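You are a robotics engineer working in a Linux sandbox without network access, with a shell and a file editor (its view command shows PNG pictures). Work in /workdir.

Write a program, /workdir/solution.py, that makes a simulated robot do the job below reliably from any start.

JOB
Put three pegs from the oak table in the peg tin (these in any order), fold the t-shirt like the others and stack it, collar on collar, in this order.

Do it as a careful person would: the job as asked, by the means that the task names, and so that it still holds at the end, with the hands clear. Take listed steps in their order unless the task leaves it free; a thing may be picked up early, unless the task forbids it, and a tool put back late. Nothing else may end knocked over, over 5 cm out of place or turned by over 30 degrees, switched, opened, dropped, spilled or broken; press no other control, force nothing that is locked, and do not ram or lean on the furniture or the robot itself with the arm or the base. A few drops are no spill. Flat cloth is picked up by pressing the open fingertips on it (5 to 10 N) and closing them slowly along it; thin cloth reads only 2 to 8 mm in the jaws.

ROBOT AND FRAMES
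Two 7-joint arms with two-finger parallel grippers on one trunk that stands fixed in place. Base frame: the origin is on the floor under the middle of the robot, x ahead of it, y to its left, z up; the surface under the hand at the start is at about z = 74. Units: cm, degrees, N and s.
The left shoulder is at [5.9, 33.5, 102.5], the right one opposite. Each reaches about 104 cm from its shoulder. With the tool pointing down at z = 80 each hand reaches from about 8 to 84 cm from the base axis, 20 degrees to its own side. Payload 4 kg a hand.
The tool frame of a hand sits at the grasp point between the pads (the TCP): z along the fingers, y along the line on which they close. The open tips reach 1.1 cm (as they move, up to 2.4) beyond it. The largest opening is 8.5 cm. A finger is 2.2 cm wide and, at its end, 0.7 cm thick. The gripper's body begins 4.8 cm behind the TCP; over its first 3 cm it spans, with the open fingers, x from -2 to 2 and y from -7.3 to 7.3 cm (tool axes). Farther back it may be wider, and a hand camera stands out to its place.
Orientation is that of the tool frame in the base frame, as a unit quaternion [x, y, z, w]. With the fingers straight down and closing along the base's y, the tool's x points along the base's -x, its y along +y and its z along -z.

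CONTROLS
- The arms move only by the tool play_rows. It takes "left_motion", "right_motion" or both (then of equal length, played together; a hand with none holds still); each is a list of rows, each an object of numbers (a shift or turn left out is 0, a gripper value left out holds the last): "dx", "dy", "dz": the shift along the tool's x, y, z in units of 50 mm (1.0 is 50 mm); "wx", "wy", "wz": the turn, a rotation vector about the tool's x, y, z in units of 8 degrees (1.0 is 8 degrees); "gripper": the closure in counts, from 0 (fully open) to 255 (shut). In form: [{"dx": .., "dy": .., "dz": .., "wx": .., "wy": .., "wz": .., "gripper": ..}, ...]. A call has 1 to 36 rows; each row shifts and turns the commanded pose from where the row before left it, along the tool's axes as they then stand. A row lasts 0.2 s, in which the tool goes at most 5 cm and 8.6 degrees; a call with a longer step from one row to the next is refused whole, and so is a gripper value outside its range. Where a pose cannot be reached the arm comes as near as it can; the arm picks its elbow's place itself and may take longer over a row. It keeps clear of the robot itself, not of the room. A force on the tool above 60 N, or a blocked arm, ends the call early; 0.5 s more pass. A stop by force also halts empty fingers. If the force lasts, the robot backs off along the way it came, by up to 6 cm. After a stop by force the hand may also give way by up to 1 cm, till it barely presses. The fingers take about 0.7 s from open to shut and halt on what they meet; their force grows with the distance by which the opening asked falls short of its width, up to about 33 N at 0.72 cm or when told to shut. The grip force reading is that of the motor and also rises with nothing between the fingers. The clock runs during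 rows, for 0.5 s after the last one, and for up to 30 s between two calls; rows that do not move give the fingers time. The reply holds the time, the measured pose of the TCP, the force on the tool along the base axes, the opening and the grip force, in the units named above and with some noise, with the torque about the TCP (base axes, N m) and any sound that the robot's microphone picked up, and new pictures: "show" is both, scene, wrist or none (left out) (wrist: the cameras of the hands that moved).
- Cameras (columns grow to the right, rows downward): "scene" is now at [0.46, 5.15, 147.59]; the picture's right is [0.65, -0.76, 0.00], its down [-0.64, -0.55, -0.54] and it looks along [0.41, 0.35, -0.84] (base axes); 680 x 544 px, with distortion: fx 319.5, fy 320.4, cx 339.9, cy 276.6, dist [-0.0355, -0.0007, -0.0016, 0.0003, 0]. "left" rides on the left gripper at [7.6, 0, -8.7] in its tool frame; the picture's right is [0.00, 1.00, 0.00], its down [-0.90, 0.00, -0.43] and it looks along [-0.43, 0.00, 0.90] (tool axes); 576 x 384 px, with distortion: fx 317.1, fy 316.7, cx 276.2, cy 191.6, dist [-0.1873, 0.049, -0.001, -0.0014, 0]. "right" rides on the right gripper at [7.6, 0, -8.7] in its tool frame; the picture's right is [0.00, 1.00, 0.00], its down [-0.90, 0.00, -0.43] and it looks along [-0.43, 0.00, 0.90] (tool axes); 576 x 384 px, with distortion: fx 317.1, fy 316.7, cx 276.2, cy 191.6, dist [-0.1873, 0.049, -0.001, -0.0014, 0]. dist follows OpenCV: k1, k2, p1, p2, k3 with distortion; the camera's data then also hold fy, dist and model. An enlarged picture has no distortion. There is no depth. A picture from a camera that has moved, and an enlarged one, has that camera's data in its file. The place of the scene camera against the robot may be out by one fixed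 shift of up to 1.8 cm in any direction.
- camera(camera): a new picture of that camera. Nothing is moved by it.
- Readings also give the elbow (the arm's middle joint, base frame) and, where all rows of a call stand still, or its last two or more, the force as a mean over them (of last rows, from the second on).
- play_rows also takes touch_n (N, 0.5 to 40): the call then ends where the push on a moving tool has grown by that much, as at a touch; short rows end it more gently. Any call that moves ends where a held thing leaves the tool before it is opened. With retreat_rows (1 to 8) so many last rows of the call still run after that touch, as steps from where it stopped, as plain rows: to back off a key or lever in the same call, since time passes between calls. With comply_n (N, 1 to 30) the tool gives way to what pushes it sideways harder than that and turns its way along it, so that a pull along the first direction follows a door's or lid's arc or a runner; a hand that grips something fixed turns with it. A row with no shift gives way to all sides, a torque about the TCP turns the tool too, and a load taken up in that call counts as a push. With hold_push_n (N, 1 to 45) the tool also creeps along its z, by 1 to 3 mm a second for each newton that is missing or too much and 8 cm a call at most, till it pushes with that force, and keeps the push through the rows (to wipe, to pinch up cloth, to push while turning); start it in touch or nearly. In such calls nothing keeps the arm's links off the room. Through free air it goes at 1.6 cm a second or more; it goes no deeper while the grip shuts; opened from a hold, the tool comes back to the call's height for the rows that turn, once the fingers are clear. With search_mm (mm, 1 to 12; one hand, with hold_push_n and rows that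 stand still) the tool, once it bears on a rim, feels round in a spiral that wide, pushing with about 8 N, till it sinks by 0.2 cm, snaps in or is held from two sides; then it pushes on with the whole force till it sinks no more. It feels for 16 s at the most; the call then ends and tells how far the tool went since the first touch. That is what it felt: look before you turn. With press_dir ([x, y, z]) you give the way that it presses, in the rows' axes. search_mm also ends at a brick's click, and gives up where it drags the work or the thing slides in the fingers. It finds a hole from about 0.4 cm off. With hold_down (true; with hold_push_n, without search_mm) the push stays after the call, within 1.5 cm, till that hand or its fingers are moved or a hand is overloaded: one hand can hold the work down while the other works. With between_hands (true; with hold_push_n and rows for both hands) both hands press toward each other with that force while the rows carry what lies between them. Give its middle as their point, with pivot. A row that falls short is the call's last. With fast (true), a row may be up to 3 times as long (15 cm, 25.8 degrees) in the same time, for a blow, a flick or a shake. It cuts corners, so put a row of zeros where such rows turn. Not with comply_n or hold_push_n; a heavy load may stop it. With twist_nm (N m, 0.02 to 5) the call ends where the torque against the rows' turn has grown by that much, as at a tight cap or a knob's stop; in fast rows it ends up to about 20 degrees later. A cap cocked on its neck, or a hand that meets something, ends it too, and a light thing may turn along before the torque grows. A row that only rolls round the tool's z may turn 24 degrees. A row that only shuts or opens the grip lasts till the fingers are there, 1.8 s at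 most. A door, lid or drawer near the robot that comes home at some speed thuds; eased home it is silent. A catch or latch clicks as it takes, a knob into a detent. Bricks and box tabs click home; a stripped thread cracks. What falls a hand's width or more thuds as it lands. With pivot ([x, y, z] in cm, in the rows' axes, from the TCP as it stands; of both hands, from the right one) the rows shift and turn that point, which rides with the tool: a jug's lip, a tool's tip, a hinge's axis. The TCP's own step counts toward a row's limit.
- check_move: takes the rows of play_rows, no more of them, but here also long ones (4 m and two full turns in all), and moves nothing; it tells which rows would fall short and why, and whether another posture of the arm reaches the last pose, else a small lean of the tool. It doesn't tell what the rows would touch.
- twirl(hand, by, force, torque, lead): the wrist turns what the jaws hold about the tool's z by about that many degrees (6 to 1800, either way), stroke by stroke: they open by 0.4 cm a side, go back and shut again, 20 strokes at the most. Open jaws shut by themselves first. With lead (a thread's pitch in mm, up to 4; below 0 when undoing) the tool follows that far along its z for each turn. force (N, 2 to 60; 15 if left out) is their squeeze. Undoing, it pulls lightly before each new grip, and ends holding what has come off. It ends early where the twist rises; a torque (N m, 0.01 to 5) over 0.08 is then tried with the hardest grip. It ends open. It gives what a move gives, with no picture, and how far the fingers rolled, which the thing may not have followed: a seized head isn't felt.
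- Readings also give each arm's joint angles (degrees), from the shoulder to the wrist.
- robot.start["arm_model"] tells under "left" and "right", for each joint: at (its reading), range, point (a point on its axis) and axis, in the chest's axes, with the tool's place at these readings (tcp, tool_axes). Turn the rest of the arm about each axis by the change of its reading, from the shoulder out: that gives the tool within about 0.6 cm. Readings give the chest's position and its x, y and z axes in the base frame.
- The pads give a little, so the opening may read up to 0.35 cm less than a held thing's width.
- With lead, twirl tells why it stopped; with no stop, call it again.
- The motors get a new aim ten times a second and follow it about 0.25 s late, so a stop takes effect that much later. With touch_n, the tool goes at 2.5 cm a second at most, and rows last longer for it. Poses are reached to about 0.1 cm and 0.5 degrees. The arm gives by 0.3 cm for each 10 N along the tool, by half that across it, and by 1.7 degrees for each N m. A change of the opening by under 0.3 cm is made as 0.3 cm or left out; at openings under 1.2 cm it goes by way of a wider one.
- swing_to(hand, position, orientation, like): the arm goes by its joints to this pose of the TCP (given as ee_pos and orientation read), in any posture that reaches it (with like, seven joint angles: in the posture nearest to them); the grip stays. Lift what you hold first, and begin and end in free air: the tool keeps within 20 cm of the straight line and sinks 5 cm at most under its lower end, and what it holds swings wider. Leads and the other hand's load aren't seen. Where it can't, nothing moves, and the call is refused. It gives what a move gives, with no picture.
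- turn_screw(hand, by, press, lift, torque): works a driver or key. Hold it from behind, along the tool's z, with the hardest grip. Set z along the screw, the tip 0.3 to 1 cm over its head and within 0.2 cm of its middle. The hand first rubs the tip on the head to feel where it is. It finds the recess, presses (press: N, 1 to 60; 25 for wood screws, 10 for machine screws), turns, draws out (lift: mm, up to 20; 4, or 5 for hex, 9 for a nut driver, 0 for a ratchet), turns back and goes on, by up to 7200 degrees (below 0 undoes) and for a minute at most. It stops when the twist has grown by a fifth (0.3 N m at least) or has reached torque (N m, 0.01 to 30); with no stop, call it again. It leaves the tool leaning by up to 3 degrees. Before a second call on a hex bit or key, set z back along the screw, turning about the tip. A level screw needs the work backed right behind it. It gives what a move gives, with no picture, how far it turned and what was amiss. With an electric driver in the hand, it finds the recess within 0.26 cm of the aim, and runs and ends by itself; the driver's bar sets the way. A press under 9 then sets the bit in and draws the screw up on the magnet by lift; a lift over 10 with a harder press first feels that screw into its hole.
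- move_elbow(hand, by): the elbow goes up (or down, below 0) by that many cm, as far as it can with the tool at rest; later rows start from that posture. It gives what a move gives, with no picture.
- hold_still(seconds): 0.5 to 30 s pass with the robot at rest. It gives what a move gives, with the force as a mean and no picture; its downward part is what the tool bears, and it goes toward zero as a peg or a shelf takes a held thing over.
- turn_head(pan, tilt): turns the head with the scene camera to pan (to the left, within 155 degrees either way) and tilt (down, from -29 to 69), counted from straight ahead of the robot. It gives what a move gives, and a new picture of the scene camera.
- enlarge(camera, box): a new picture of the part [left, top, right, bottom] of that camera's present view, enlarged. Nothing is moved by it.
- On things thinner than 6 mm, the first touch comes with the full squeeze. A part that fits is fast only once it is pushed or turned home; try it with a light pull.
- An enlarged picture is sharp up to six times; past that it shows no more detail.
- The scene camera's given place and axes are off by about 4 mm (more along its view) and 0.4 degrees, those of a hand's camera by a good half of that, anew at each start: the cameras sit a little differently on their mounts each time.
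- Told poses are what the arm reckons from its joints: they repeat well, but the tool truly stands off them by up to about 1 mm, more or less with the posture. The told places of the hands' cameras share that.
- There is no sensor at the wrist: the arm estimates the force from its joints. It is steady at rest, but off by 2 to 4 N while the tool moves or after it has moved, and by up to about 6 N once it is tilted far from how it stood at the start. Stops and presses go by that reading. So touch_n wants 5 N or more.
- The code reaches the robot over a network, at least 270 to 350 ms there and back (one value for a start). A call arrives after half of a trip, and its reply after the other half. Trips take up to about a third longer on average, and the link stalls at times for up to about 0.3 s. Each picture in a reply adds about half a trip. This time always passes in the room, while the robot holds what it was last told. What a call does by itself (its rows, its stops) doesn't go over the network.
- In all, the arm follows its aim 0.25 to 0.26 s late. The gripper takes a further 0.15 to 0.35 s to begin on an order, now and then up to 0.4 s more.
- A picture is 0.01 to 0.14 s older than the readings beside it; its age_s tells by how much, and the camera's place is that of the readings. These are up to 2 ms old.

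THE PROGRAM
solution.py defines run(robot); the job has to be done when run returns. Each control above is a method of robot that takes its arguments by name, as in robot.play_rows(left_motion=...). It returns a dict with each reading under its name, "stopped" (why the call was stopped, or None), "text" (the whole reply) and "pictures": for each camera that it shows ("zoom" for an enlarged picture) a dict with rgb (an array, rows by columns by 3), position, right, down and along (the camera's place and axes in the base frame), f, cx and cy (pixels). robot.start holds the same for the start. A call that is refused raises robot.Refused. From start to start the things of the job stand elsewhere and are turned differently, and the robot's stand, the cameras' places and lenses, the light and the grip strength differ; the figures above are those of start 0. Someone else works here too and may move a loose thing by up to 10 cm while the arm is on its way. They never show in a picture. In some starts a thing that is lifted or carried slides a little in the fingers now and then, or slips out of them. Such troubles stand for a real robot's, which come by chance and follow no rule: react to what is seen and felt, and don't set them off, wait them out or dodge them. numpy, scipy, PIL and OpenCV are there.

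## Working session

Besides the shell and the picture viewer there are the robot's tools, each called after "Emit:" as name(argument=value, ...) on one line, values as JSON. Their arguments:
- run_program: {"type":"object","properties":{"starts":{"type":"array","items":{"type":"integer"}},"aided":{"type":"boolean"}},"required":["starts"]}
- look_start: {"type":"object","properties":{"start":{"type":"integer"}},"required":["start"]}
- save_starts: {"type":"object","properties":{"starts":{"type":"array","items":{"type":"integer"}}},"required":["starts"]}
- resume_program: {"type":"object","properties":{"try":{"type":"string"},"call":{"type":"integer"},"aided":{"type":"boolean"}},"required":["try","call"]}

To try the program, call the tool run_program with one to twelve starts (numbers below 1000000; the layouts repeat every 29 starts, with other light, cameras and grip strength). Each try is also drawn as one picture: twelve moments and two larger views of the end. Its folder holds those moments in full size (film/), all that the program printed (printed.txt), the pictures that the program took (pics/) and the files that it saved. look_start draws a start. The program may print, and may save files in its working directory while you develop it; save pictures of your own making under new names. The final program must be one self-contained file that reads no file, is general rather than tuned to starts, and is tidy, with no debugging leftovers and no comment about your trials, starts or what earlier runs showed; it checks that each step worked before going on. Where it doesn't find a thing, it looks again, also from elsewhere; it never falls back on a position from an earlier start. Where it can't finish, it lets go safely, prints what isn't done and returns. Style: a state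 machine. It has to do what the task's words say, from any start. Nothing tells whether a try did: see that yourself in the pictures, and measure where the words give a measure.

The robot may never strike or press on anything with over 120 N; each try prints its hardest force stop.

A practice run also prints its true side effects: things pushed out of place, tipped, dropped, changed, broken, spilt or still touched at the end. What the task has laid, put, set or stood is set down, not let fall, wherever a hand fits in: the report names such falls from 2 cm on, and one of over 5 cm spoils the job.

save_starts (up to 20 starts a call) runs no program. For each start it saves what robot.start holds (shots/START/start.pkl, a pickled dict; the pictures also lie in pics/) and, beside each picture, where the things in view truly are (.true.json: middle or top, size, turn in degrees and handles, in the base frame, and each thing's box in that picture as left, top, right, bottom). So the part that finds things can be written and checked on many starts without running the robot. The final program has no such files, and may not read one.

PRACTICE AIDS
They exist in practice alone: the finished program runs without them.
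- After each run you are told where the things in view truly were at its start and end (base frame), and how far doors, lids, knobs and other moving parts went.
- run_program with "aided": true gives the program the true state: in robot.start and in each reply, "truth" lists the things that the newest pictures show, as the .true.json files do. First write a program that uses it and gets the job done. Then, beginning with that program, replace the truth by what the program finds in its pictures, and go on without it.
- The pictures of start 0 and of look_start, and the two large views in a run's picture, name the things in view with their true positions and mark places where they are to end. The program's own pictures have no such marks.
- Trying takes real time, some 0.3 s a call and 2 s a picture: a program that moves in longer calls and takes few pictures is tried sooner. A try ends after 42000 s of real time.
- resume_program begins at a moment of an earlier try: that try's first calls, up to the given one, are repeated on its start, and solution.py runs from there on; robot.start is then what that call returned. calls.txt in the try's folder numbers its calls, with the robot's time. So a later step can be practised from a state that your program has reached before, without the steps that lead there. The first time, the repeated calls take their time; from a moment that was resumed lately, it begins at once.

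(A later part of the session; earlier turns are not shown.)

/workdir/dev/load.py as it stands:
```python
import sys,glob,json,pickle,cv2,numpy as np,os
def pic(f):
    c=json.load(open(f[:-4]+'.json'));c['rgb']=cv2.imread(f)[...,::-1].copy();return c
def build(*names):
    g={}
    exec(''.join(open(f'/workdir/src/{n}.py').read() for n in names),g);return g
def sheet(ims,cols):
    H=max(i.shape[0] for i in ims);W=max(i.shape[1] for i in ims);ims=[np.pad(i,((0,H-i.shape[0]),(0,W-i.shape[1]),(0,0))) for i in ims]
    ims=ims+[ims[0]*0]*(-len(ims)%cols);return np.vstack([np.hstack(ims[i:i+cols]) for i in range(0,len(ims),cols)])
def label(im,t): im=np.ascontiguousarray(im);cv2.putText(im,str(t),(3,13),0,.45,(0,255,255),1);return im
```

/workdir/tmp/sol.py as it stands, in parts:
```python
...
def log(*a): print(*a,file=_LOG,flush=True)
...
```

```bash
cd /workdir; cat dev/mc.py dev/best.py dev/rig.py dev/dry.py dev/sub.py; sed -n 1,200p dev/fake.py
```

```text
"""mc.py N LAYOUTS: the planner on an ideal shirt."""
import sys,os,types,time;sys.path.insert(0,'/workdir/dev')
from load import build
from fake import TABLES,HIDDEN
from lay import things
globals().update(build('arms','view','scene','shirt','plan','job'))
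def shape(mask):
    s=Shirt.__new__(Shirt);s.mask=mask;s.field=depth(mask);s.ring=outline(mask);s.centre=PLAN[mask].mean(0);s.up=True;s.face_up=lambda:s.up;return s
FULL=np.concatenate([HALF_OUTLINE,HALF_OUTLINE[::-1]*[1,-1]])
def layout(L):
    T=things(L);g=lambda n:[t for t in T if t['name']==n];hid=HIDDEN.get(L,{})
    pile=hid.get('pile') or (g('folded white t-shirt')[0]['centre'][:2],g('folded white t-shirt')[0]['yaw'])
    tin=hid.get('tin') or (g('peg tin')[0]['centre'][:2],g('peg tin')[0]['yaw']);x,y=TABLES[L]
    return np.array([x+36,y-50.]),Place(np.array(pile[0],float),pile[1]+90.),Place(np.array(tin[0],float),tin[1]),np.array(g('white t-shirt')[0]['centre'][:2])
class Ideal(Job):
    def __init__(s,L):
        Job.__init__(s,types.SimpleNamespace(start={}));s.table,s.pile,s.tin,s.heap=layout(L);s.scene=types.SimpleNamespace(top=filled(rectangle(s.table,0.,TABLE_SIZE)));s.out=[];s.polys=[]
    def shirt(s,h): return s.cur
    def pinch(s,grip,*a): s.g=total(grip.postures)
    def lay(s,plan,taut=None):
        s.last_lay=plan;w=max(total(station(plan.grip,*st)) for st in plan.stops[:-2]);e=total(station(plan.grip,*plan.stops[-1],trailing(plan.back)))
        s.out.append((float(s.g),float(w),float(e),float(plan.cost)))
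    def put(s,poly): s.polys.append(poly);s.cur=shape(filled(poly))
    def off(s): 
        r=s.room();return max(0,-r.hands[s.cur.mask].min()),max(0,-depth(s.scene.top)[s.cur.mask].min())
def trial(L,seed):
    j=Ideal(L);rs=np.random.RandomState(seed+100*L);room=j.room();notes=[]
    def stage(n,ok=True):
        if not ok: raise Trouble(n)
    try:
        a=rs.uniform(0,360);end=j.heap+12*heading(a)
        p=j.plan_cone(grips(end,j.heap,60,[(h,) for h in HANDS]),room);j.pinch(p.grip);j.lay(p)
        j.put(placed(np.concatenate([CONE,CONE[::-1]*[1,-1]]),p.stops[-1][0],p.back));notes.append(j.off())
        stage('pair0',j.lay_by_pair(j.cur,j.last_lay,room));p=j.last_lay;h=p.grip.span/2+4
        j.put(placed([[-2,h],[-2,-h],[31,rs.uniform(-10,10)]],p.stops[-1][0],p.back));notes.append(j.off())
        stage('pair1',j.lay_by_pair(j.cur,j.last_lay,room));p=j.last_lay;k=rs.choice([-1,1]);m=p.stops[-1][0]
        if rs.rand()<.5: hem=Hem(m+k*p.grip.span/2*heading(p.back+90)+16*heading(p.back),p.back-90*k,17.3,0.)
        else: hem=Hem(m-2*heading(p.back),p.back,17.3,0.)
        j.put(placed(FULL*[.85,1],hem.middle,hem.angle));j.cur.up=rs.rand()<.5;notes.append(j.off())
        for i in range(2):
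            stage('hem',j.lay_by_hem(j.cur,hem,room));p=j.last_lay;hem=Hem(p.stops[-1][0]-1.5*heading(p.back),p.back,17.3,0.)
            j.put(placed(FULL,hem.middle,hem.angle));notes.append(j.off())
            p=j.plan_first_side(j.cur,hem,Place(hem.middle+49*heading(hem.angle),hem.angle),room)
            if p: break
        stage('side1',p);j.pinch(p.grip);j.lay(p);m,an,_=p.stops[-1];d=wrap(an-p.grip.angle);c=hem.angle+d;k=np.sign(dot(heading(p.back),heading(c+90)))
        o=m-22.7*heading(c);j.put(placed(np.array([[0,0],[0,27.5],[29,27.5],[29,31],[37.5,36.5],[44,25],[49,10],[46,0]])*[1,k],o,c));notes.append(j.off())
        j.fold_second_side();p=j.last_lay;m,an,_=p.stops[-1];c+=wrap(an-p.grip.angle);k=np.sign(dot(heading(p.back),heading(c+90)))
        j.put(placed(np.array([[0,0],[0,21],[46,20],[48.5,10],[46,0]])*[1,k],m-22.7*heading(c),c));notes.append(j.off())
        j.fold_onto_pile();p=j.last_lay;r=f"ok short {25.5-length(p.stops[3][0]-p.stops[-1][0]):.0f} turn {wrap(p.grip.angle-90-j.pile.angle):.0f}"
    except Trouble as e: r='FAIL '+str(e)
    return j,f"{L} {r} | "+' '.join('/'.join(f'{x:.0f}' for x in o) for o in j.out)+' | '+' '.join(f'{a:.0f},{b:.0f}' for a,b in notes)
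if __name__=='__main__':
    for L in map(int,sys.argv[2:]):
        for seed in range(int(sys.argv[1])): print(trial(L,seed)[1],flush=True)
"""best.py: the best flat place in every layout."""
from mc import *
from load import sheet,label
import cv2
def canvas(j,L):
    im=np.full((230,330,3),255,'u1');P=lambda p:np.stack([(90-np.asarray(p)[...,1])*2,(115-np.asarray(p)[...,0])*2],-1).round().astype('i4')
    def poly(p,c,t=1): cv2.polylines(im,[P(p)],True,c,t)
    poly(rectangle(j.table,0.,TABLE_SIZE),(0,90,160));poly(rectangle(*j.pile,PILE_SIZE),(0,0,0));poly(rectangle(*j.tin,TIN_SIZE),(255,0,0));poly([j.pile.centre,j.pile.centre+12*heading(j.pile.angle)],(0,0,0))
    for h in HANDS: cv2.circle(im,P(SHOULDER[h][:2]).tolist(),4,(0,0,255),-1)
    cv2.circle(im,P(SHOULDER['right'][:2]).tolist(),170,(200,200,200));cv2.circle(im,P(SHOULDER['left'][:2]).tolist(),170,(200,200,200));cv2.circle(im,P(j.heap).tolist(),20,(0,200,200))
    return im,poly
if __name__=='__main__':
    ims=[]
    for L in range(29):
        j=Ideal(L);room=j.room();M=PLAN[::16,::16][room.cloth[::16,::16]>2];i,a=grid(np.arange(len(M)),np.arange(-180.,180,15));m=M[i]
        fp=both_sides([[x,y*s] for x,y in ((0,17),(14,17),(28,18),(37,22),(43,15),(47,5)) for s in(1,.5)])
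        c=5*over(-sample(room.cloth,placed(fp,m,a)),-4,3).mean(-1);k=c<3;m,a,c=m[k],a[k],c[k]
        v=c+after_hem(j.pile,m+heading(a+90),m-heading(a+90),a);im,poly=canvas(j,L);b=v.argmin();poly(placed(FULL,m[b],a[b]),(0,160,0),2)
        cv2.putText(im,f'{L}: {v[b]:.1f} c{c[b]:.1f} n{(v<5).sum()}',(3,14),0,.5,(0,0,0));ims.append(cv2.resize(im,None,fx=.8,fy=.8,interpolation=cv2.INTER_AREA))
    cv2.imwrite('tmp/a.png',sheet(ims,6))
"""Cloth with free-floating pinches that can turn in space, and a pile."""
import sys,os;sys.path.insert(0,'/workdir/dev')
import cloth as CL,numpy as np,cv2
from scipy.spatial.transform import Rotation as Ro,Slerp
from kin import Rig as Rig0,V,sheet
class Rig(Rig0):
    def pinch(s,P,closing,w=4,z=0,only=None):
        for p,a in zip(P,closing):
            p=V(*p,z+.3);R=s.R(a);l=(s.c.X[:,:3]-p)@R;m=(abs(l[:,1])<w/2+.1)&(abs(l[:,0])<1.2)&(l[:,2]<4)&(l[:,2]>-1)
            if only is not None: m&=only(s.c)
            i=np.where(m)[0];l0=l[i];l1=l0.copy();l1[:,1]*=.14*4/w
            z0=np.minimum(l0[:,2],1.2)*.5
            l1[:,2]=z0+.1+np.maximum(w/2-abs(l0[:,1])-.3,0)*.9;l1[:,1]+=np.clip(l0[:,1],-.6,.6)*z0*.5
            s.H.append(dict(i=i,l0=l0,l1=l1,p=p,R=R,a=a,f=0))
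        for f in np.linspace(0,1,14):
            for h in s.H: h['f']=max(f,h['f'])
            s.go()
    def move(s,P,v=23,rot=None):
        P=[V(*p) for p in P];p0=[h['p'] for h in s.H];R0=[h['R'] for h in s.H];n=max(3,int(max(np.linalg.norm(a-b) for a,b in zip(P,p0))/v/.05))
        rot=rot or [(0,0,0)]*len(P)
        for k in range(1,n+1):
            for h,a,b,R,r in zip(s.H,p0,P,R0,rot): h['p']=a+(b-a)*k/n;h['R']=Ro.from_rotvec(np.radians(r)*k/n).as_matrix()@R
            s.go()
    def pile(s,x,y):
        s.P=(x,y);s.c.boxes([((0,0,-1.5),(200,200,1.5),0),((x,y,1.8),(10.3,11.5,1.9),0)])
    def final(s):
        c=s.c;x,y=s.P;sc=6
        for under in (0,1):
            X=c.X.copy()
            if under: c.X[:,2]*=-1
            im=CL.view(c,'top',sc,260,260,(x,y,0));c.X[:]=X
            for m,col in((0,(0,200,0)),(2.5,(0,0,255))): cv2.rectangle(im,(int(130-(10.75+m)*sc),int(130-(12.2+m)*sc)),(int(130+(10.75+m)*sc),int(130+(12.2+m)*sc)),col,1)
            s.ims.append(im)
        X=c.X[:,:3]-(x,y,0);return X.min(0).round(1).tolist(),X.max(0).round(1).tolist()
def strip(par,a=10.3):
    r=Rig(**par);fn='/workdir/tmp/strip%s_%s.npy'%('_'.join(map(str,par.values())),a)
    if os.path.exists(fn): r.c.X[:]=np.load(fn);r.c.O[:]=r.c.X;r.c.V[:]=0;return r
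    tp=1.2;S,Hm=-5.2,-48;H=18
    r.pinch([(-a+tp,S),(-a,Hm)],[0,0]);both=lambda x,z:[(x+tp,S+.7,z),(x,Hm-.7,z)]
    r.move(both(-a+H*.9,H));r.wait(.3);r.move(both(-a+H*.9-4,H-2));r.move(both(-a,2.5));r.move(both(-a-2,.8));r.release()
    e=r.c.X[abs(r.c.uv[:,1]+35)<5,0].min();x=e+2*a-.3;H=15
    r.pinch([(x-tp,S),(x,Hm)],[0,0]);f=lambda t,dz=0,dx=0:[(x-tp-H*.95*t+dx,S+.7,H*t+dz),(x-H*.95*t+dx,Hm-.7,H*t+dz)]
    r.move(f(1));r.wait(.3);r.move(f(.85,0,1));r.move(f(.1,.8));r.move(f(0,.8,-.3));r.release();np.save(fn,r.c.X);return r
"""dry.py STARTS: run tmp/sol.py on the stand-in."""
import sys,os,time,importlib.util,traceback,shutil
sys.path.insert(0,'/workdir/dev')
from fake import *
from cam import Cam
def load(path):
    sp=importlib.util.spec_from_file_location('sol',path);m=importlib.util.module_from_spec(sp);sp.loader.exec_module(m);return m
def verdict(f):
    R=rotv([0,0,np.radians(f.pile[1])]);l=(f.X()-[*f.pile[0],78.1])@R;lo,hi=l.min(0),l.max(0)
    T=rotv([0,0,np.radians(f.tin[1])]);n=sum((abs(((q['p']-[*f.tin[0],0])@T)[:2])<[4,4.5]).all() for q in f.pegs)
    return f"pegs {n} x {lo[0]:.1f}..{hi[0]:.1f} y {lo[1]:.1f}..{hi[1]:.1f} z {lo[2]:.1f}..{hi[2]:.1f} neck {l[f.c.keys[4]].round(1)}"
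def one(start):
    d=f'/workdir/tmp/dry{start}';shutil.rmtree(d,ignore_errors=True);os.makedirs(d);t=time.time();f=Fake(start,start//29,**eval(os.environ.get('PAR','{}')));f.cam=Cam(f);os.chdir(d)
    try: load('/workdir/tmp/sol.py').run(f)
    except Exception: traceback.print_exc()
    print(start,'t',round(f.t),'active',round(f.active),'real',round(time.time()-t),'shift',f.cam.shift.round(1),verdict(f),f.notes[:8],flush=True)
    if f.film: cv2.imwrite('film.png',sheet(f.film,6))
if __name__=='__main__':
    from multiprocessing import Pool
    Pool(2).map(one,list(map(int,sys.argv[1:])),1)
def sub(fn,*pairs):
    fn='/workdir/'+fn;s=open(fn).read()
    for a,b in pairs:
        assert s.count(a)==1,(fn,a,s.count(a)); s=s.replace(a,b)
    open(fn,'w').write(s)
"""Offline stand-in for the robot, with the cloth model."""
import sys,os,pickle,json,glob,numpy as np,cv2
sys.path.insert(0,'/workdir/dev')
from scipy.spatial.transform import Rotation as Rot
import cloth as CL
from lay import things
HANDS=('left','right')
def rotv(v): return cv2.Rodrigues(np.asarray(v,float))[0]
def logm(R): return cv2.Rodrigues(R)[0].ravel()
class Kin:
    def __init__(s,m):
        P=np.array(m['point']+[m['tcp']],float)+[0,0,102.48];A=np.array(m['axis'],float);A/=np.linalg.norm(A,axis=1)[:,None];T=np.array(m['tool_axes']).T
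        for j in range(7):
            R=rotv(A[j]*np.radians(-m['at'][j]));P[j+1:]=(P[j+1:]-P[j])@R.T+P[j];A[j+1:]=A[j+1:]@R.T;T=R@T
        s.P,s.A,s.T=P,A,Rot.from_matrix(T).as_matrix();s.lim=np.array(m['range'],float);s.q=np.array(m['at'],float);s.upd()
    def fk(s,q):
        P=s.P.copy();A=s.A.copy();T=s.T
        for j in range(7):
            R=rotv(A[j]*np.radians(q[j]));P[j+1:]=(P[j+1:]-P[j])@R.T+P[j];A[j+1:]=A[j+1:]@R.T;T=R@T
        return P,A,T
    def upd(s): s.pts,_,s.R=s.fk(s.q);s.p=s.pts[7]
    def ik(s,p,R,q):
        for it in range(40):
            P,A,T=s.fk(q);e=np.r_[p-P[7],30*logm(R@T.T)]
            if np.linalg.norm(e)<.02: break
            J=np.vstack([np.cross(A,P[7]-P[:7]).T,30*A.T]);w=np.ones(7)
            for k in range(2):
                dq=np.degrees(w*(J.T@np.linalg.solve((J*w)@J.T+.5*np.eye(6),e)));bad=(q+dq>s.lim[:,1]-2)|(q+dq<s.lim[:,0]+2)
                if not bad.any(): break
                w[bad]=.001
            q=np.clip(q+dq*min(1,15/(np.abs(dq).max()+1e-9)),s.lim[:,0]+2,s.lim[:,1]-2)
        return q,np.linalg.norm(e)
    def balls(s,w):
        P=s.pts;L=[]
        for a,b,r in((P[1],P[3],5),(P[3],P[5],4.6),(P[5],s.p-s.R[:,2]*10,4.5)): L+=[(*(a+(b-a)*t),r) for t in np.linspace(0,1,9)]
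        for y in(-1,1): L+=[(*(s.p+s.R@[0,y*(w*.33+2.6),-4]),2),(*(s.p+s.R@[0,y*(w*.5+.5),0]),1.1),(*(s.p+s.R@[0,y*2,-8]),3)]
        return np.array(L+[(*(s.p+s.R@[7.6,0,-10.5]),2.8)])
TABLES={0:(21,77),1:(28,31),2:(22,28),3:(29,73),4:(27,57),5:(21,77),6:(33,68),7:(21.5,50),8:(32,51),9:(22,37),10:(31,70),11:(31,51),12:(23,46),13:(21,51.5),14:(21.5,46.5),15:(26,51),16:(23.5,48),17:(26.5,51),18:(23,59),19:(21.5,48),20:(22.5,53),21:(21.5,48),22:(34,57),23:(36,72),24:(22.5,46.5),25:(22,43),26:(21,77),27:(26,60),28:(33,62)}
HIDDEN={10:dict(pile=((73,-14),-95)),18:dict(tin=((74.8,41.7),35)),23:dict(pile=((68,-14),-93),tin=((52.5,17),100)),27:dict(pile=((66,-17),-68),tin=((41,-11),110))}
def ext(w): return np.interp(w,[0,4.5,6.5,8.5],[2.4,2.2,1.8,1.1])
def make_ball(c,rs):
    idx=np.where(np.linalg.norm(c.uv-[rs.uniform(-10,10),rs.uniform(-38,-22)],axis=1)<1.6)[0];c.X[:,2]=.1+c.par['th']*(1-c.side)/2;c.X[:,0]*=-1
    for d,T in(((0,0,46),1.6),((0,0,0),.8),((rs.randn(),rs.randn(),-34),1.6)):
        for i in range(int(T/.05)): c.step(.05,idx,c.X[idx,:3]+np.array(d)/int(T/.05))
    for i in range(24): c.step(.05)
class Fake:
    class Refused(Exception): pass
    def __init__(s,start,seed=0,state=None,**par):
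        s.rs=rs=np.random.RandomState(start*1000+seed);L=start%29;s.base=pickle.load(open(f'/workdir/shots/{L}/start.pkl','rb'))
        cwd=os.getcwd();os.chdir('/workdir');T=things(L);os.chdir(cwd);g=lambda n:[t for t in T if t['name']==n];hid=HIDDEN.get(L,{})
        s.arm={h:Kin(s.base['arm_model'][h]) for h in HANDS};s.w={h:8.5 for h in HANDS};s.aim=dict(s.w);s.held={h:None for h in HANDS};s.peg={h:None for h in HANDS};s.F={h:np.zeros(3) for h in HANDS}
        s.pile=hid.get('pile') or (g('folded white t-shirt')[0]['centre'][:2],g('folded white t-shirt')[0]['yaw'])
        s.tin=hid.get('tin') or (g('peg tin')[0]['centre'][:2],g('peg tin')[0]['yaw'])
        s.pegs=[dict(p=np.array(t['centre'],float),R=rotv([0,0,np.radians(t['yaw'])])) for t in g('peg')]
        x,y=TABLES[L];s.table=(x,x+72,y-100,y);s.head=list(s.base['head pan, tilt'])
        s.c=c=CL.Cloth(**par);sh=g('white t-shirt')[0]
        if state is None:
            B=np.load('/workdir/dev/balls.npy');c.X[:]=B[(start+seed*7)%len(B)];m=c.X[:,:2].mean(0);d=c.X[c.keys[3],:2]-m;e=np.array(sh['own_corners'][3][:2])-sh['centre'][:2];a=np.arctan2(e[1],e[0])-np.arctan2(d[1],d[0])
            c.X[:,:2]=(c.X[:,:2]-m)@rotv([0,0,a])[:2,:2].T+sh['centre'][:2]
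        else: state(s)
        c.V[:]=0;c.O[:]=c.X;s.setboxes();s.t=0;s.active=0;s.awake=0;s.notes=[];s.film=[];s.sm={h:(s.arm[h].p.copy(),s.arm[h].R.copy()) for h in HANDS};s.lastfilm=-9;s.cam=None;s.calls=0
        s.start=dict(s.base);s.start.update(s.reply())
    def setboxes(s):
        t=s.table;s.boxes=[(((t[0]+t[1])/2,(t[2]+t[3])/2,-1.5),(36,50,1.5),0),((*s.pile[0],2.05),(10.75,12.2,2.05),np.radians(s.pile[1])),((*s.tin[0],2.25),(7.5,5,2.25),np.radians(s.tin[1])),((-10,0,-1.5),(22,50,1.5),0)]
        s.c.boxes(s.boxes)
    def note(s,x):
        if not s.notes or s.notes[-1][1][:14]!=x[:14]: s.notes.append((round(s.t,1),x))
    def X(s): return s.c.X[:,:3]+[0,0,74]
    def truth(s):
        X=s.X();r=lambda a:np.round(a,1).astype(float).round(1).tolist()
        return [dict(name='white t-shirt',centre=r(X.mean(0)),own_corners=r(X[s.c.keys[:4]]),neck=r(X[s.c.keys[4]]),lies_open=0,top_z=r(X[:,2].max())),dict(name='dolly tin',top=[*s.tin[0],74.4],yaw=s.tin[1]),dict(name='peg tin',centre=[*s.tin[0],76.2],yaw=s.tin[1]),
          dict(name='folded white t-shirt',centre=[*s.pile[0],77.1],yaw=s.pile[1])]+[dict(name='peg',centre=r(p['p']),yaw=float(np.degrees(np.arctan2(p['R'][1,0],p['R'][0,0])))) for p in s.pegs]
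    def reply(s,stopped=None,text='',cams=()):
        r=dict(stopped=stopped,text=text,t=round(s.t,1),truth=s.truth(),pictures={k:s.picture(k) for k in cams});r['head pan, tilt']=list(s.head);s.calls+=1
        for h,a in s.arm.items():
            o=s.w[h]
            r.update({h+'_ee_pos':a.p.round(2).tolist(),h+'_orientation':Rot.from_matrix(a.R).as_quat().round(3).tolist(),h+'_contact_force':(s.F[h]+s.rs.randn(3)*.7).round(1).tolist(),h+'_opening':round(o,2),h+'_joint angles':a.q.round(1).tolist(),h+'_elbow':a.pts[3].tolist()})
        return r
    def picture(s,k,box=None): return s.cam.shoot(s,k,box) if s.cam else {}
    def floor(s,p):
        z=-1e3
        for j,(c,sz,a) in enumerate(s.boxes[:3]):
            l=(p[:2]-c[:2])@rotv([0,0,a])[:2,:2]
            if (np.abs(l)<sz[:2]).all(): z=max(z,74.4 if j==2 and (np.abs(l)<np.array(sz[:2])-.3).all() else 74+c[2]+sz[2])
        return z
    def contact(s,h):
        """Depth of the deepest fingertip corner under what bears it."""
        a=s.arm[h];w=s.w[h];pen=-9
        if a.p[2]>84: return pen
        for y in(-1,1):
            for x in(-.8,.8):
                for o in(0.,.7):
                    p=a.p+a.R@[x,y*(w/2+o),ext(w)];z=s.floor(p)
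                    if s.held[h] is None and x>0 and o==0: lay=min(.9,.06*(np.linalg.norm(s.c.X[:,:2]-p[:2],axis=1)<1.4).sum())
                    elif s.held[h] is not None: lay=.1
                    elif x<0 and o==0: lay=0
                    pen=max(pen,z+lay-p[2])
        if s.peg[h] is not None:
            q=s.peg[h][0]
            for e in(-4.8,4.8): p=q['p']+q['R'][:,0]*e;pen=max(pen,s.floor(p)+.8-p[2])
        return pen
    def fingers(s,h,dt):
        a=s.arm[h];c=s.c;w0=s.w[h];aim=s.aim[h];tip=a.p+a.R[:,2]*ext(w0)
        if aim<w0-.01:
            if s.peg[h] is None and s.held[h] is None and aim<1.5:
                for q in s.pegs:
                    l=(q['p']-a.p)@a.R
                    if abs(l[0])<4.5 and abs(l[1])<w0/2 and -1<l[2]<2.4 and abs(q['R'][:,0]@a.R[:,1])<.5:
                        l[1]=0;x=a.R.T@q['R'][:,0];x[1]=0;x/=np.linalg.norm(x);s.peg[h]=(q,l,np.column_stack([x,[0,1,0],np.cross(x,[0,1,0])]))
            if s.held[h] is None and s.peg[h] is None and w0>2:
                l=(s.X()-tip)@a.R;near=(np.abs(l[:,1])<w0/2+.1)&(np.abs(l[:,0])<1.3)&(l[:,2]>-3.5)&(l[:,2]<(1.6 if s.contact(h)>-.3 else .2))
                if near.sum()>=1 and (np.abs(l[near,1]).max()>w0/2-1.6):
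                    i=np.where(near)[0];l0=l[i];l1=l0.copy();l1[:,1]*=.12;l1[:,2]=np.minimum(l0[:,2],0)*.5-.25-np.maximum(w0/2-np.abs(l0[:,1])-.3,0)*.9
                    s.held[h]=dict(i=i,l0=l0,l1=l1,w0=w0,min=min(.9,.15+.03*len(i)));s.awake=1.2
            lo=1.6 if s.peg[h] is not None else s.held[h]['min'] if s.held[h] else 0
            s.w[h]=max(aim,lo,w0-12*dt)
        elif aim>w0+.01:
            s.w[h]=min(aim,w0+12*dt)
            if s.held[h] and s.w[h]>1.3: s.held[h]=None
            if s.peg[h] is not None and s.w[h]>1.8:
                q=s.peg[h][0];z=s.floor(q['p'])+.8
                if q['p'][2]-z>1.5: s.note(f'peg fell {q["p"][2]-z:.1f}')
                q['p'][2]=z;q['R']=rotv([0,0,np.arctan2(q['R'][1,0],q['R'][0,0])]);s.peg[h]=None
        if s.peg[h] is not None: q,l,R=s.peg[h];q['p']=a.p+a.R@l;q['R']=a.R@R
    def tick(s,dt):
        for _ in range(max(1,round(dt/.05))):
            s.t+=.05;idx=[];to=[]
            for h,a in s.arm.items():
                s.fingers(h,.05);p,R=s.sm[h];p=p+(a.p-p)*.33;R=R@rotv(logm(R.T@a.R)*.33);s.sm[h]=(p,R);H=s.held[h]
                if H:
                    f=np.clip((H['w0']-s.w[h])/(H['w0']-H['min']),0,1);idx.append(H['i']);to.append(p+(H['l0']+(H['l1']-H['l0'])*f+[0,0,ext(s.w[h])])@R.T-[0,0,74]);s.awake=1.2
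            if s.awake>0:
                s.awake-=.05;s.active+=.05
                s.c.step(.05,*((np.concatenate(idx),np.vstack(to)) if idx else ()))
                if s.awake<=0: s.c.V[:]=0
                if s.c.hit[2]>200: s.note('cloth on tin')
                s.c.hit[:]=0
                if s.active-s.lastfilm>=s.filmdt or s.awake<=0: s.lastfilm=s.active;s.snap()
    filmdt=1e9
    def snap(s):
        im=CL.view(s.c,org=(55,(s.table[2]+s.table[3])/2,0),sc=2.6,W=220,H=280);yc=(s.table[2]+s.table[3])/2
        px=lambda p:(int(110+(p[0]-55)*2.6),int(140-(p[1]-yc)*2.6))
        for c,sz,a in s.boxes[:3]: cv2.polylines(im,[np.array([px(c[:2]+rotv([0,0,a])[:2,:2]@(np.array(k)*sz[:2])) for k in((1,1),(1,-1),(-1,-1),(-1,1))])],True,(0,0,0))
        for k,i in enumerate(s.c.keys): cv2.putText(im,'1234n'[k],px(s.c.X[i]),0,.4,(0,0,255),1)
        for h,a in s.arm.items(): cv2.circle(im,px(a.p),3,(0,200,0),-1)
        im=np.ascontiguousarray(np.rot90(im));cv2.putText(im,f'{s.t:.0f}',(2,12),0,.4,(0,255,255));s.film.append(im)
    def forces(s):
        for h in HANDS: s.F[h]=np.array([0,0,max(0,s.contact(h))*33.])
        if all(s.held.values()):
            i,j=[s.held[h]['i'] for h in HANDS];c=s.c;over=np.linalg.norm(c.X[i,None,:3]-c.X[j,:3],axis=2)-np.linalg.norm(c.uv[i,None]-c.uv[j],axis=2)
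            f=max(0,over.max()+.5)*2.5;u=s.arm['right'].p-s.arm['left'].p;u/=np.linalg.norm(u);s.F['left']+=u*f;s.F['right']-=u*f
            if f>14: s.note(f'overstretch {f:.0f}')
    def clash(s):
        A,B=[s.arm[h].balls(s.w[h]) for h in HANDS];gap=(np.linalg.norm(A[:,None,:3]-B[:,:3],axis=2)-A[:,3:]-B[:,3]).min()
        for b in np.vstack([A[18:],B[18:]]):
            if b[2]<86 and b[3]>1.5:
                for j,(c,sz,a) in enumerate(s.boxes[:3]):
                    l=np.abs((b[:3]-c-[0,0,74])@rotv([0,0,a]))-sz
                    if np.linalg.norm(np.maximum(l,0))<b[3]: s.note(f'body hits box{j}')
        return gap
    def play_rows(s,left_motion=None,right_motion=None,show=None,touch_n=None,fast=False,hold_push_n=None,press_dir=None):
        M={h:m for h,m in zip(HANDS,(left_motion,right_motion)) if m};n=len(next(iter(M.values())));k=3 if fast else 1
        if n>36 or any(len(m)!=n for m in M.values()): raise s.Refused('rows')
        D={h:np.array([[r.get(x,0) for x in('dx','dy','dz','wx','wy','wz')] for r in m])*[5,5,5,8,8,8] for h,m in M.items()}
        for d in D.values():
            if np.linalg.norm(d[:,:3],axis=1).max()>5*k or np.linalg.norm(d[:,3:],axis=1).max()>8.6*k: raise s.Refused(f'step too long {np.linalg.norm(d[:,:3],axis=1).max()} {np.linalg.norm(d[:,3:],axis=1).max()}')
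        s.tick(.2);cmd={h:(s.arm[h].p.copy(),s.arm[h].R.copy()) for h in M};s.forces();F0={h:s.F[h].copy() for h in M};stop=None;text=''
        for i in range(n):
            m=2 if not touch_n else max(2,int(np.ceil(max(np.linalg.norm(d[i,:3]) for d in D.values())/.25)))
            for h in M:
                if 'gripper' in M[h][i]:
                    if not 0<=M[h][i]['gripper']<=255: raise s.Refused('gripper')
                    s.aim[h]=8.5*(1-M[h][i]['gripper']/255)
            if all(not d[i].any() for d in D.values()) and any('gripper' in M[h][i] for h in M): m=7
            for j in range(1,m+1):
                for h in M:
                    p,R=cmd[h];a=s.arm[h]
                    if hold_push_n: p[2]-=np.clip((hold_push_n/33-s.contact(h))*.6,-.16,.16)
                    a.q,e=a.ik(p+R@D[h][i,:3]*j/m,R@rotv(np.radians(D[h][i,3:])*j/m),a.q);a.upd()
                    if e>.5: text=f'{h} hand out of reach row {i} q={a.q.round()} p={a.p.round()}'
                if s.clash()<1: text='hand out of reach: would meet the other arm'
                s.tick(.1);s.forces()
                if touch_n and any(np.linalg.norm(s.F[h]-F0[h])>touch_n for h in M): stop='touch'
                if any(np.linalg.norm(s.F[h])>60 for h in M): stop='force';s.note('FORCE STOP')
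                if stop: break
            if text: s.note(text)
            if stop or text: break
            cmd={h:(p+R@D[h][i,:3],R@rotv(np.radians(D[h][i,3:]))) for h,(p,R) in cmd.items()}
        s.tick(.8);s.forces()
        return s.reply(stop,text,{'both':['scene',*M],'scene':['scene'],'wrist':list(M)}.get(show,()))
    def swing_to(s,hand,position,orientation,like=None):
        a=s.arm[hand];q,e=a.ik(np.array(position),Rot.from_quat(orientation).as_matrix(),np.array(like,float))
        if e>.3: raise s.Refused('swing')
        a.q=q;a.upd();s.sm[hand]=(a.p.copy(),a.R.copy());s.tick(1.5);s.t+=6;return s.reply()
    def turn_head(s,pan,tilt): s.head=[pan,tilt];s.tick(1.5);return s.reply(cams=['scene'])
    def hold_still(s,seconds): s.tick(seconds+.4);return s.reply()
    def camera(s,camera): s.tick(.5);return s.reply(cams=[camera])
    def enlarge(s,camera,box): s.tick(.5);r=s.reply();r['pictures']={'zoom':s.picture(camera,box)};return r
def sheet(ims,cols):
    ims=list(ims)+[ims[0]*0]*(-len(ims)%cols);return np.vstack([np.hstack(ims[i:i+cols]) for i in range(0,len(ims),cols)])
```

```bash
cd /workdir; export OMP_NUM_THREADS=1 OPENBLAS_NUM_THREADS=1; PX=2.35 python3 dev/seq.py 0 9 runs/012_start{12,14,15,21,25}; for s in 12 14 15 21 25; do echo "-- $s"; grep "^== lay_by\|^== fold\|^!! " runs/012_start$s/log.txt | cut -c1-40 | tr '\n' ';' | sed 's/== //g; s/lay_by_//g'; echo; done
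```

```text
-- 12
end;pair ('cost', 0.2, 'end', [[50;pair ('cost', 0.7, 'end', [[40;pair ('cost', 0.6, 'end', [[64;end;pair ('cost', 0.6, 'end', [[29;pair ('cost', 0.9, 'end', [[64;hem;hem;pair ('cost', 3.1, 'end', [[33;
-- 14
!! move_peg: the tin is not under the ha;end;pair ('cost', 0.1, 'end', [[50;hem;pair ('cost', 2.8, 'end', [[71;pair ('cost', 0.8, 'end', [[33;fold_second_side;fold_onto_pile;!! fold_onto_pile: the strip is 22.9 to ;pair ('cost', 3.2, 'end', [[56;end;
-- 15
!! move_peg: the tin is not under the ha;!! move_peg: the tin is not under the ha;!! move_peg: the tin is not under the ha;end;pair ('cost', 0.1, 'end', [[50;pair ('cost', 0.9, 'end', [[47;pair ('cost', 0.8, 'end', [[33;end;pair ('cost', 0.2, 'end', [[40;!! pinch: a pinch took too little cloth;!! pair: a pinch took too little ;!! unfold: a pinch took too little cloth;pair ('cost', 0.2, 'end', [[40;!! pinch: a pinch took too little cloth;!! pair: a pinch took too little ;!! unfold: a pinch took too little cloth;pair ('cost', 0.2, 'end', [[40;!! pinch: a pinch took too little cloth;!! pair: a pinch took too little ;!! unfold: a pinch took too little cloth;end;pair ('cost', 0.1, 'end', [[57;pair ('cost', 0.9, 'end', [[43;
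-- 21
!! move_peg: a finger came down on somet;end;pair ('cost', 0.1, 'end', [[50;pair ('cost', 0.6, 'end', [[40;hem;hem;pair ('cost', 2.2, 'end', [[33;hem;pair ('cost', 1.5, 'end', [[68;end;pair ('cost', 0.2, 'end', [[61;pair ('cost', 0.6, 'end', [[43;
-- 25
end;pair ('cost', 0.3, 'end', [[57;pair ('cost', 0.5, 'end', [[68;hem;fold_second_side;fold_onto_pile;fold_onto_pile;
```

View /workdir/tmp/a.png

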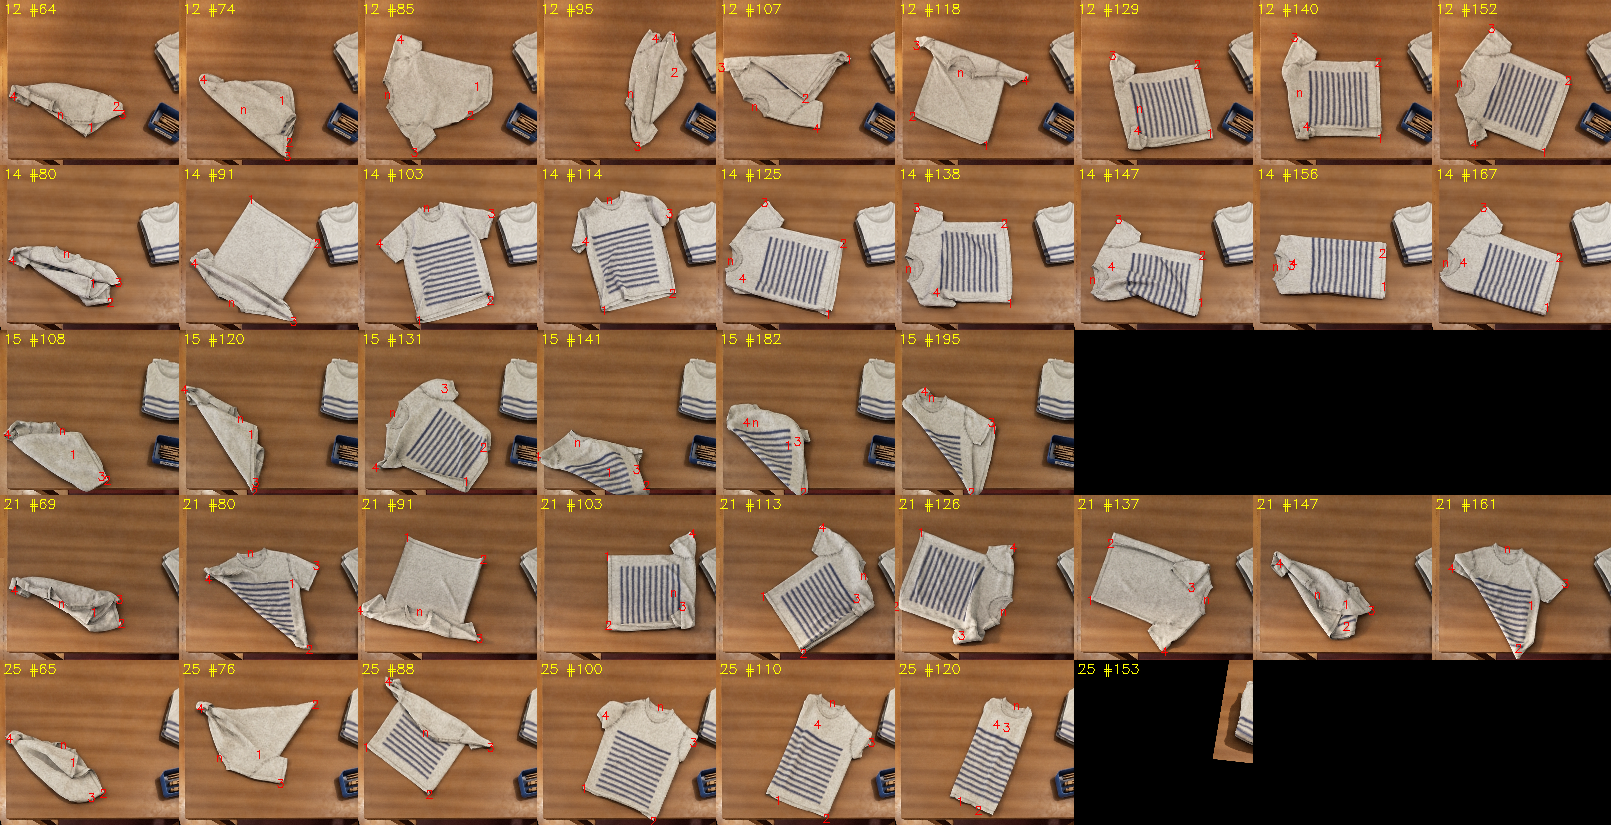

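```bash
cd /workdir; export OMP_NUM_THREADS=1 OPENBLAS_NUM_THREADS=1; time python3 dev/best.py
```

```text
real	1m11.812s
user	1m3.389s
sys	0m7.819s
```

View /workdir/tmp/a.png

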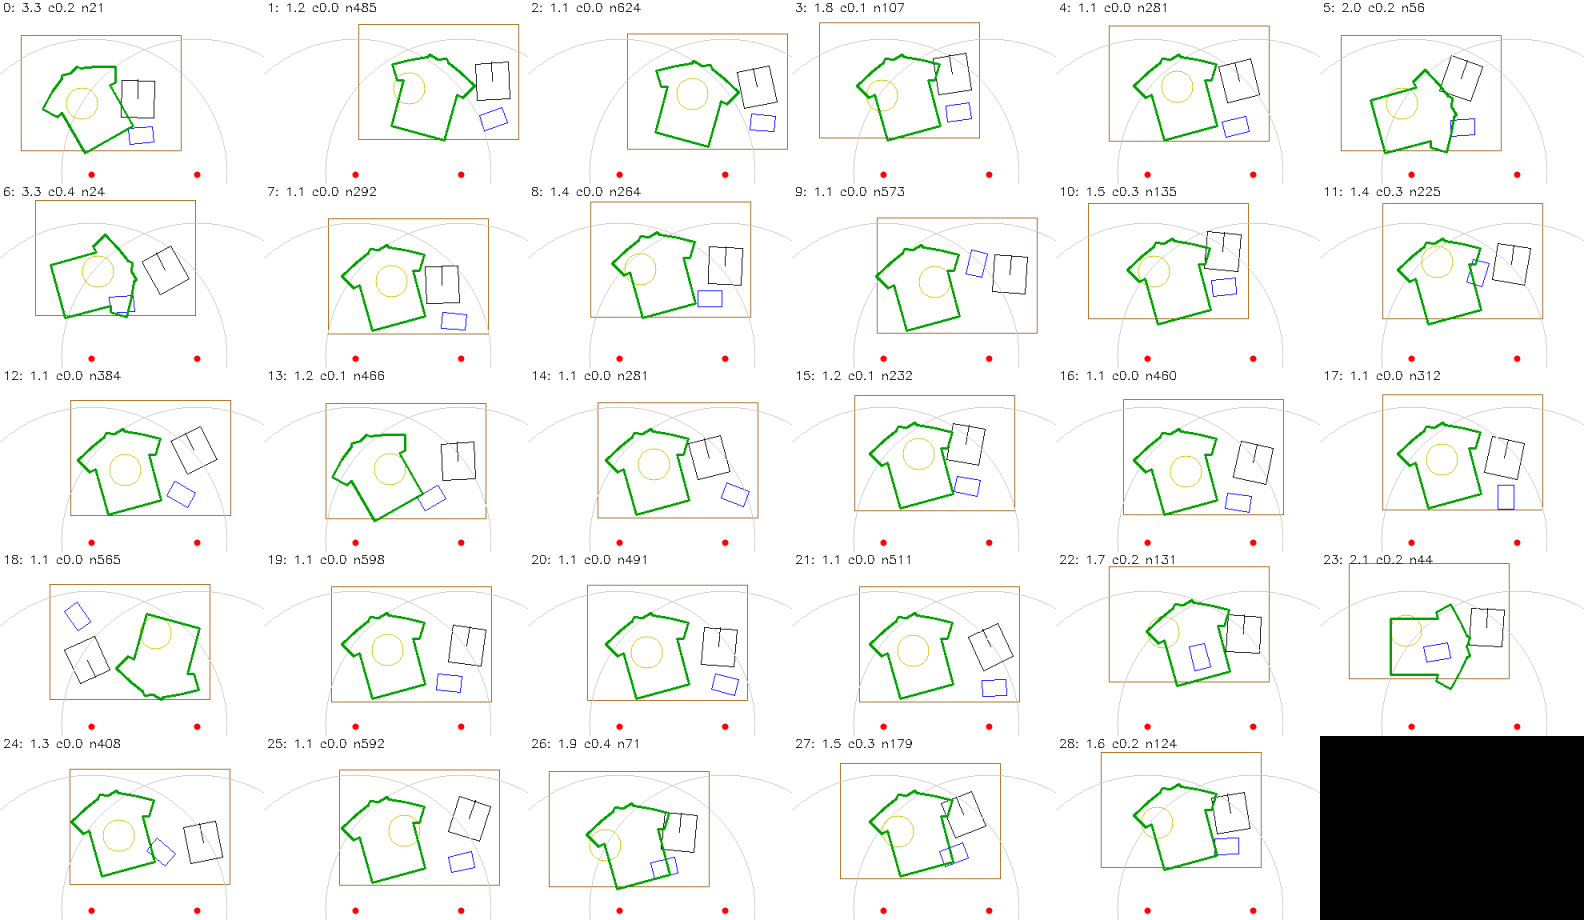

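```bash
cd /workdir; export OMP_NUM_THREADS=1 OPENBLAS_NUM_THREADS=1; for s in 14 25; do echo "-- $s"; grep -A30 "collar -> \[" runs/012_start$s/log.txt | grep "^== pinch\|^== lay \|miss\|collar\|hem ->" | cut -c1-170 | tail -8;  grep -A14 "^== fold_second" runs/012_start$s/log.txt | grep "^== pinch\|^== lay " | cut -c1-170; done
python3 - <<'E'
import re,glob
rows=[]
for f in sorted(glob.glob('/workdir/runs/012_*/log.txt')):
    L=open(f).read().split('\n')
    for i,l in enumerate(L):
        if l.startswith('== lay (') :
            # last rows before
            j=i-1
            while not L[j].startswith('#'): j-=1
            rows+= [(int(a),float(b)) for a,b in re.findall(r'ln(\d+) .*? o([\d.]+)',L[j])]
rows.sort();print(rows)
E
PX=8 python3 dev/show.py '12.25#100' '12.14#103' '12.14#147'
```

```text
-- 14
   collar -> [[44.5, 45.1], 98.7] [[0.2, 1.0, -1.2], [0.5, 45.5]]
== pinch ('l/r', [37.0, 19.8], 92.6, 38.2, 0.3)
== lay ('cost', 4.8, 'end', [[29.1, 17.3], 80.6, 1.0], 'back', -9.4)
== pinch ('l/r', [49.7, 15.4], 79.8, 39.5, 0.1)
== lay ('cost', 3.2, 'end', [[56.1, 14.2], 85.8, 1.0], 'back', 175.8)
== pinch ('l/r', [49.7, 15.4], 79.8, 39.5, 0.1)
== lay ('cost', 3.2, 'end', [[56.1, 14.2], 85.8, 1.0], 'back', 175.8)
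-- 25
   collar -> [[71.6, -9.1], 339.2] [[0.2, 0.7, -0.9], [0.3, 46.4]]
== pinch ('r/l', [52.0, 9.0], -23.2, 40.3, 0.3)
== lay ('cost', 2.7, 'end', [[52.8, 10.9], -23.2, 1.0], 'back', -113.2)
== pinch ('r/l', [45.8, -4.9], -21.1, 40.9, 0.1)
== lay ('cost', 1.4, 'end', [[45.6, -5.4], -21.1, 1.0], 'back', 68.9)
== pinch ('r/l', [45.8, -4.9], -21.1, 40.9, 0.1)
== lay ('cost', 1.4, 'end', [[45.6, -5.4], -21.1, 1.0], 'back', 68.9)
[(0, 0.28), (0, 0.29), (0, 0.3), (0, 0.32), (0, 0.32), (0, 0.32), (0, 0.33), (0, 0.36), (0, 0.36), (0, 0.36), (0, 0.36), (0, 0.36), (0, 0.36), (0, 0.36), (0, 0.36), (0, 0.36), (0, 0.36), (0, 0.37), (0, 0.37), (0, 0.37), (0, 0.37), (0, 0.39), (0, 0.39), (0, 0.39), (0, 0.39), (0, 0.41), (0, 0.41), (0, 0.44), (0, 0.44), (0, 0.45), (0, 0.48), (0, 0.51), (0, 0.51), (0, 0.53), (0, 0.55), (0, 0.59), (0, 0.67), (0, 0.7), (0, 0.76), (1, 0.27), (1, 0.43), (1, 0.45), (1, 0.64), (1, 0.84), (7, 0.36), (7, 0.36), (7, 0.37), (7, 0.39), (7, 0.47), (7, 0.62), (7, 0.72), (7, 0.79), (7, 0.87), (9, 0.3), (9, 0.32), (9, 0.32), (9, 0.33), (9, 0.33), (9, 0.36), (9, 0.39), (9, 0.39), (9, 0.39), (9, 0.41), (9, 0.41), (9, 0.51), (9, 0.52), (9, 0.76), (15, 0.36), (15, 0.52), (15, 0.6), (17, 0.29), (17, 0.43), (22, 0.55), (24, 0.36), (24, 0.36), (24, 0.41), (30, 0.28), (30, 0.45)]
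```

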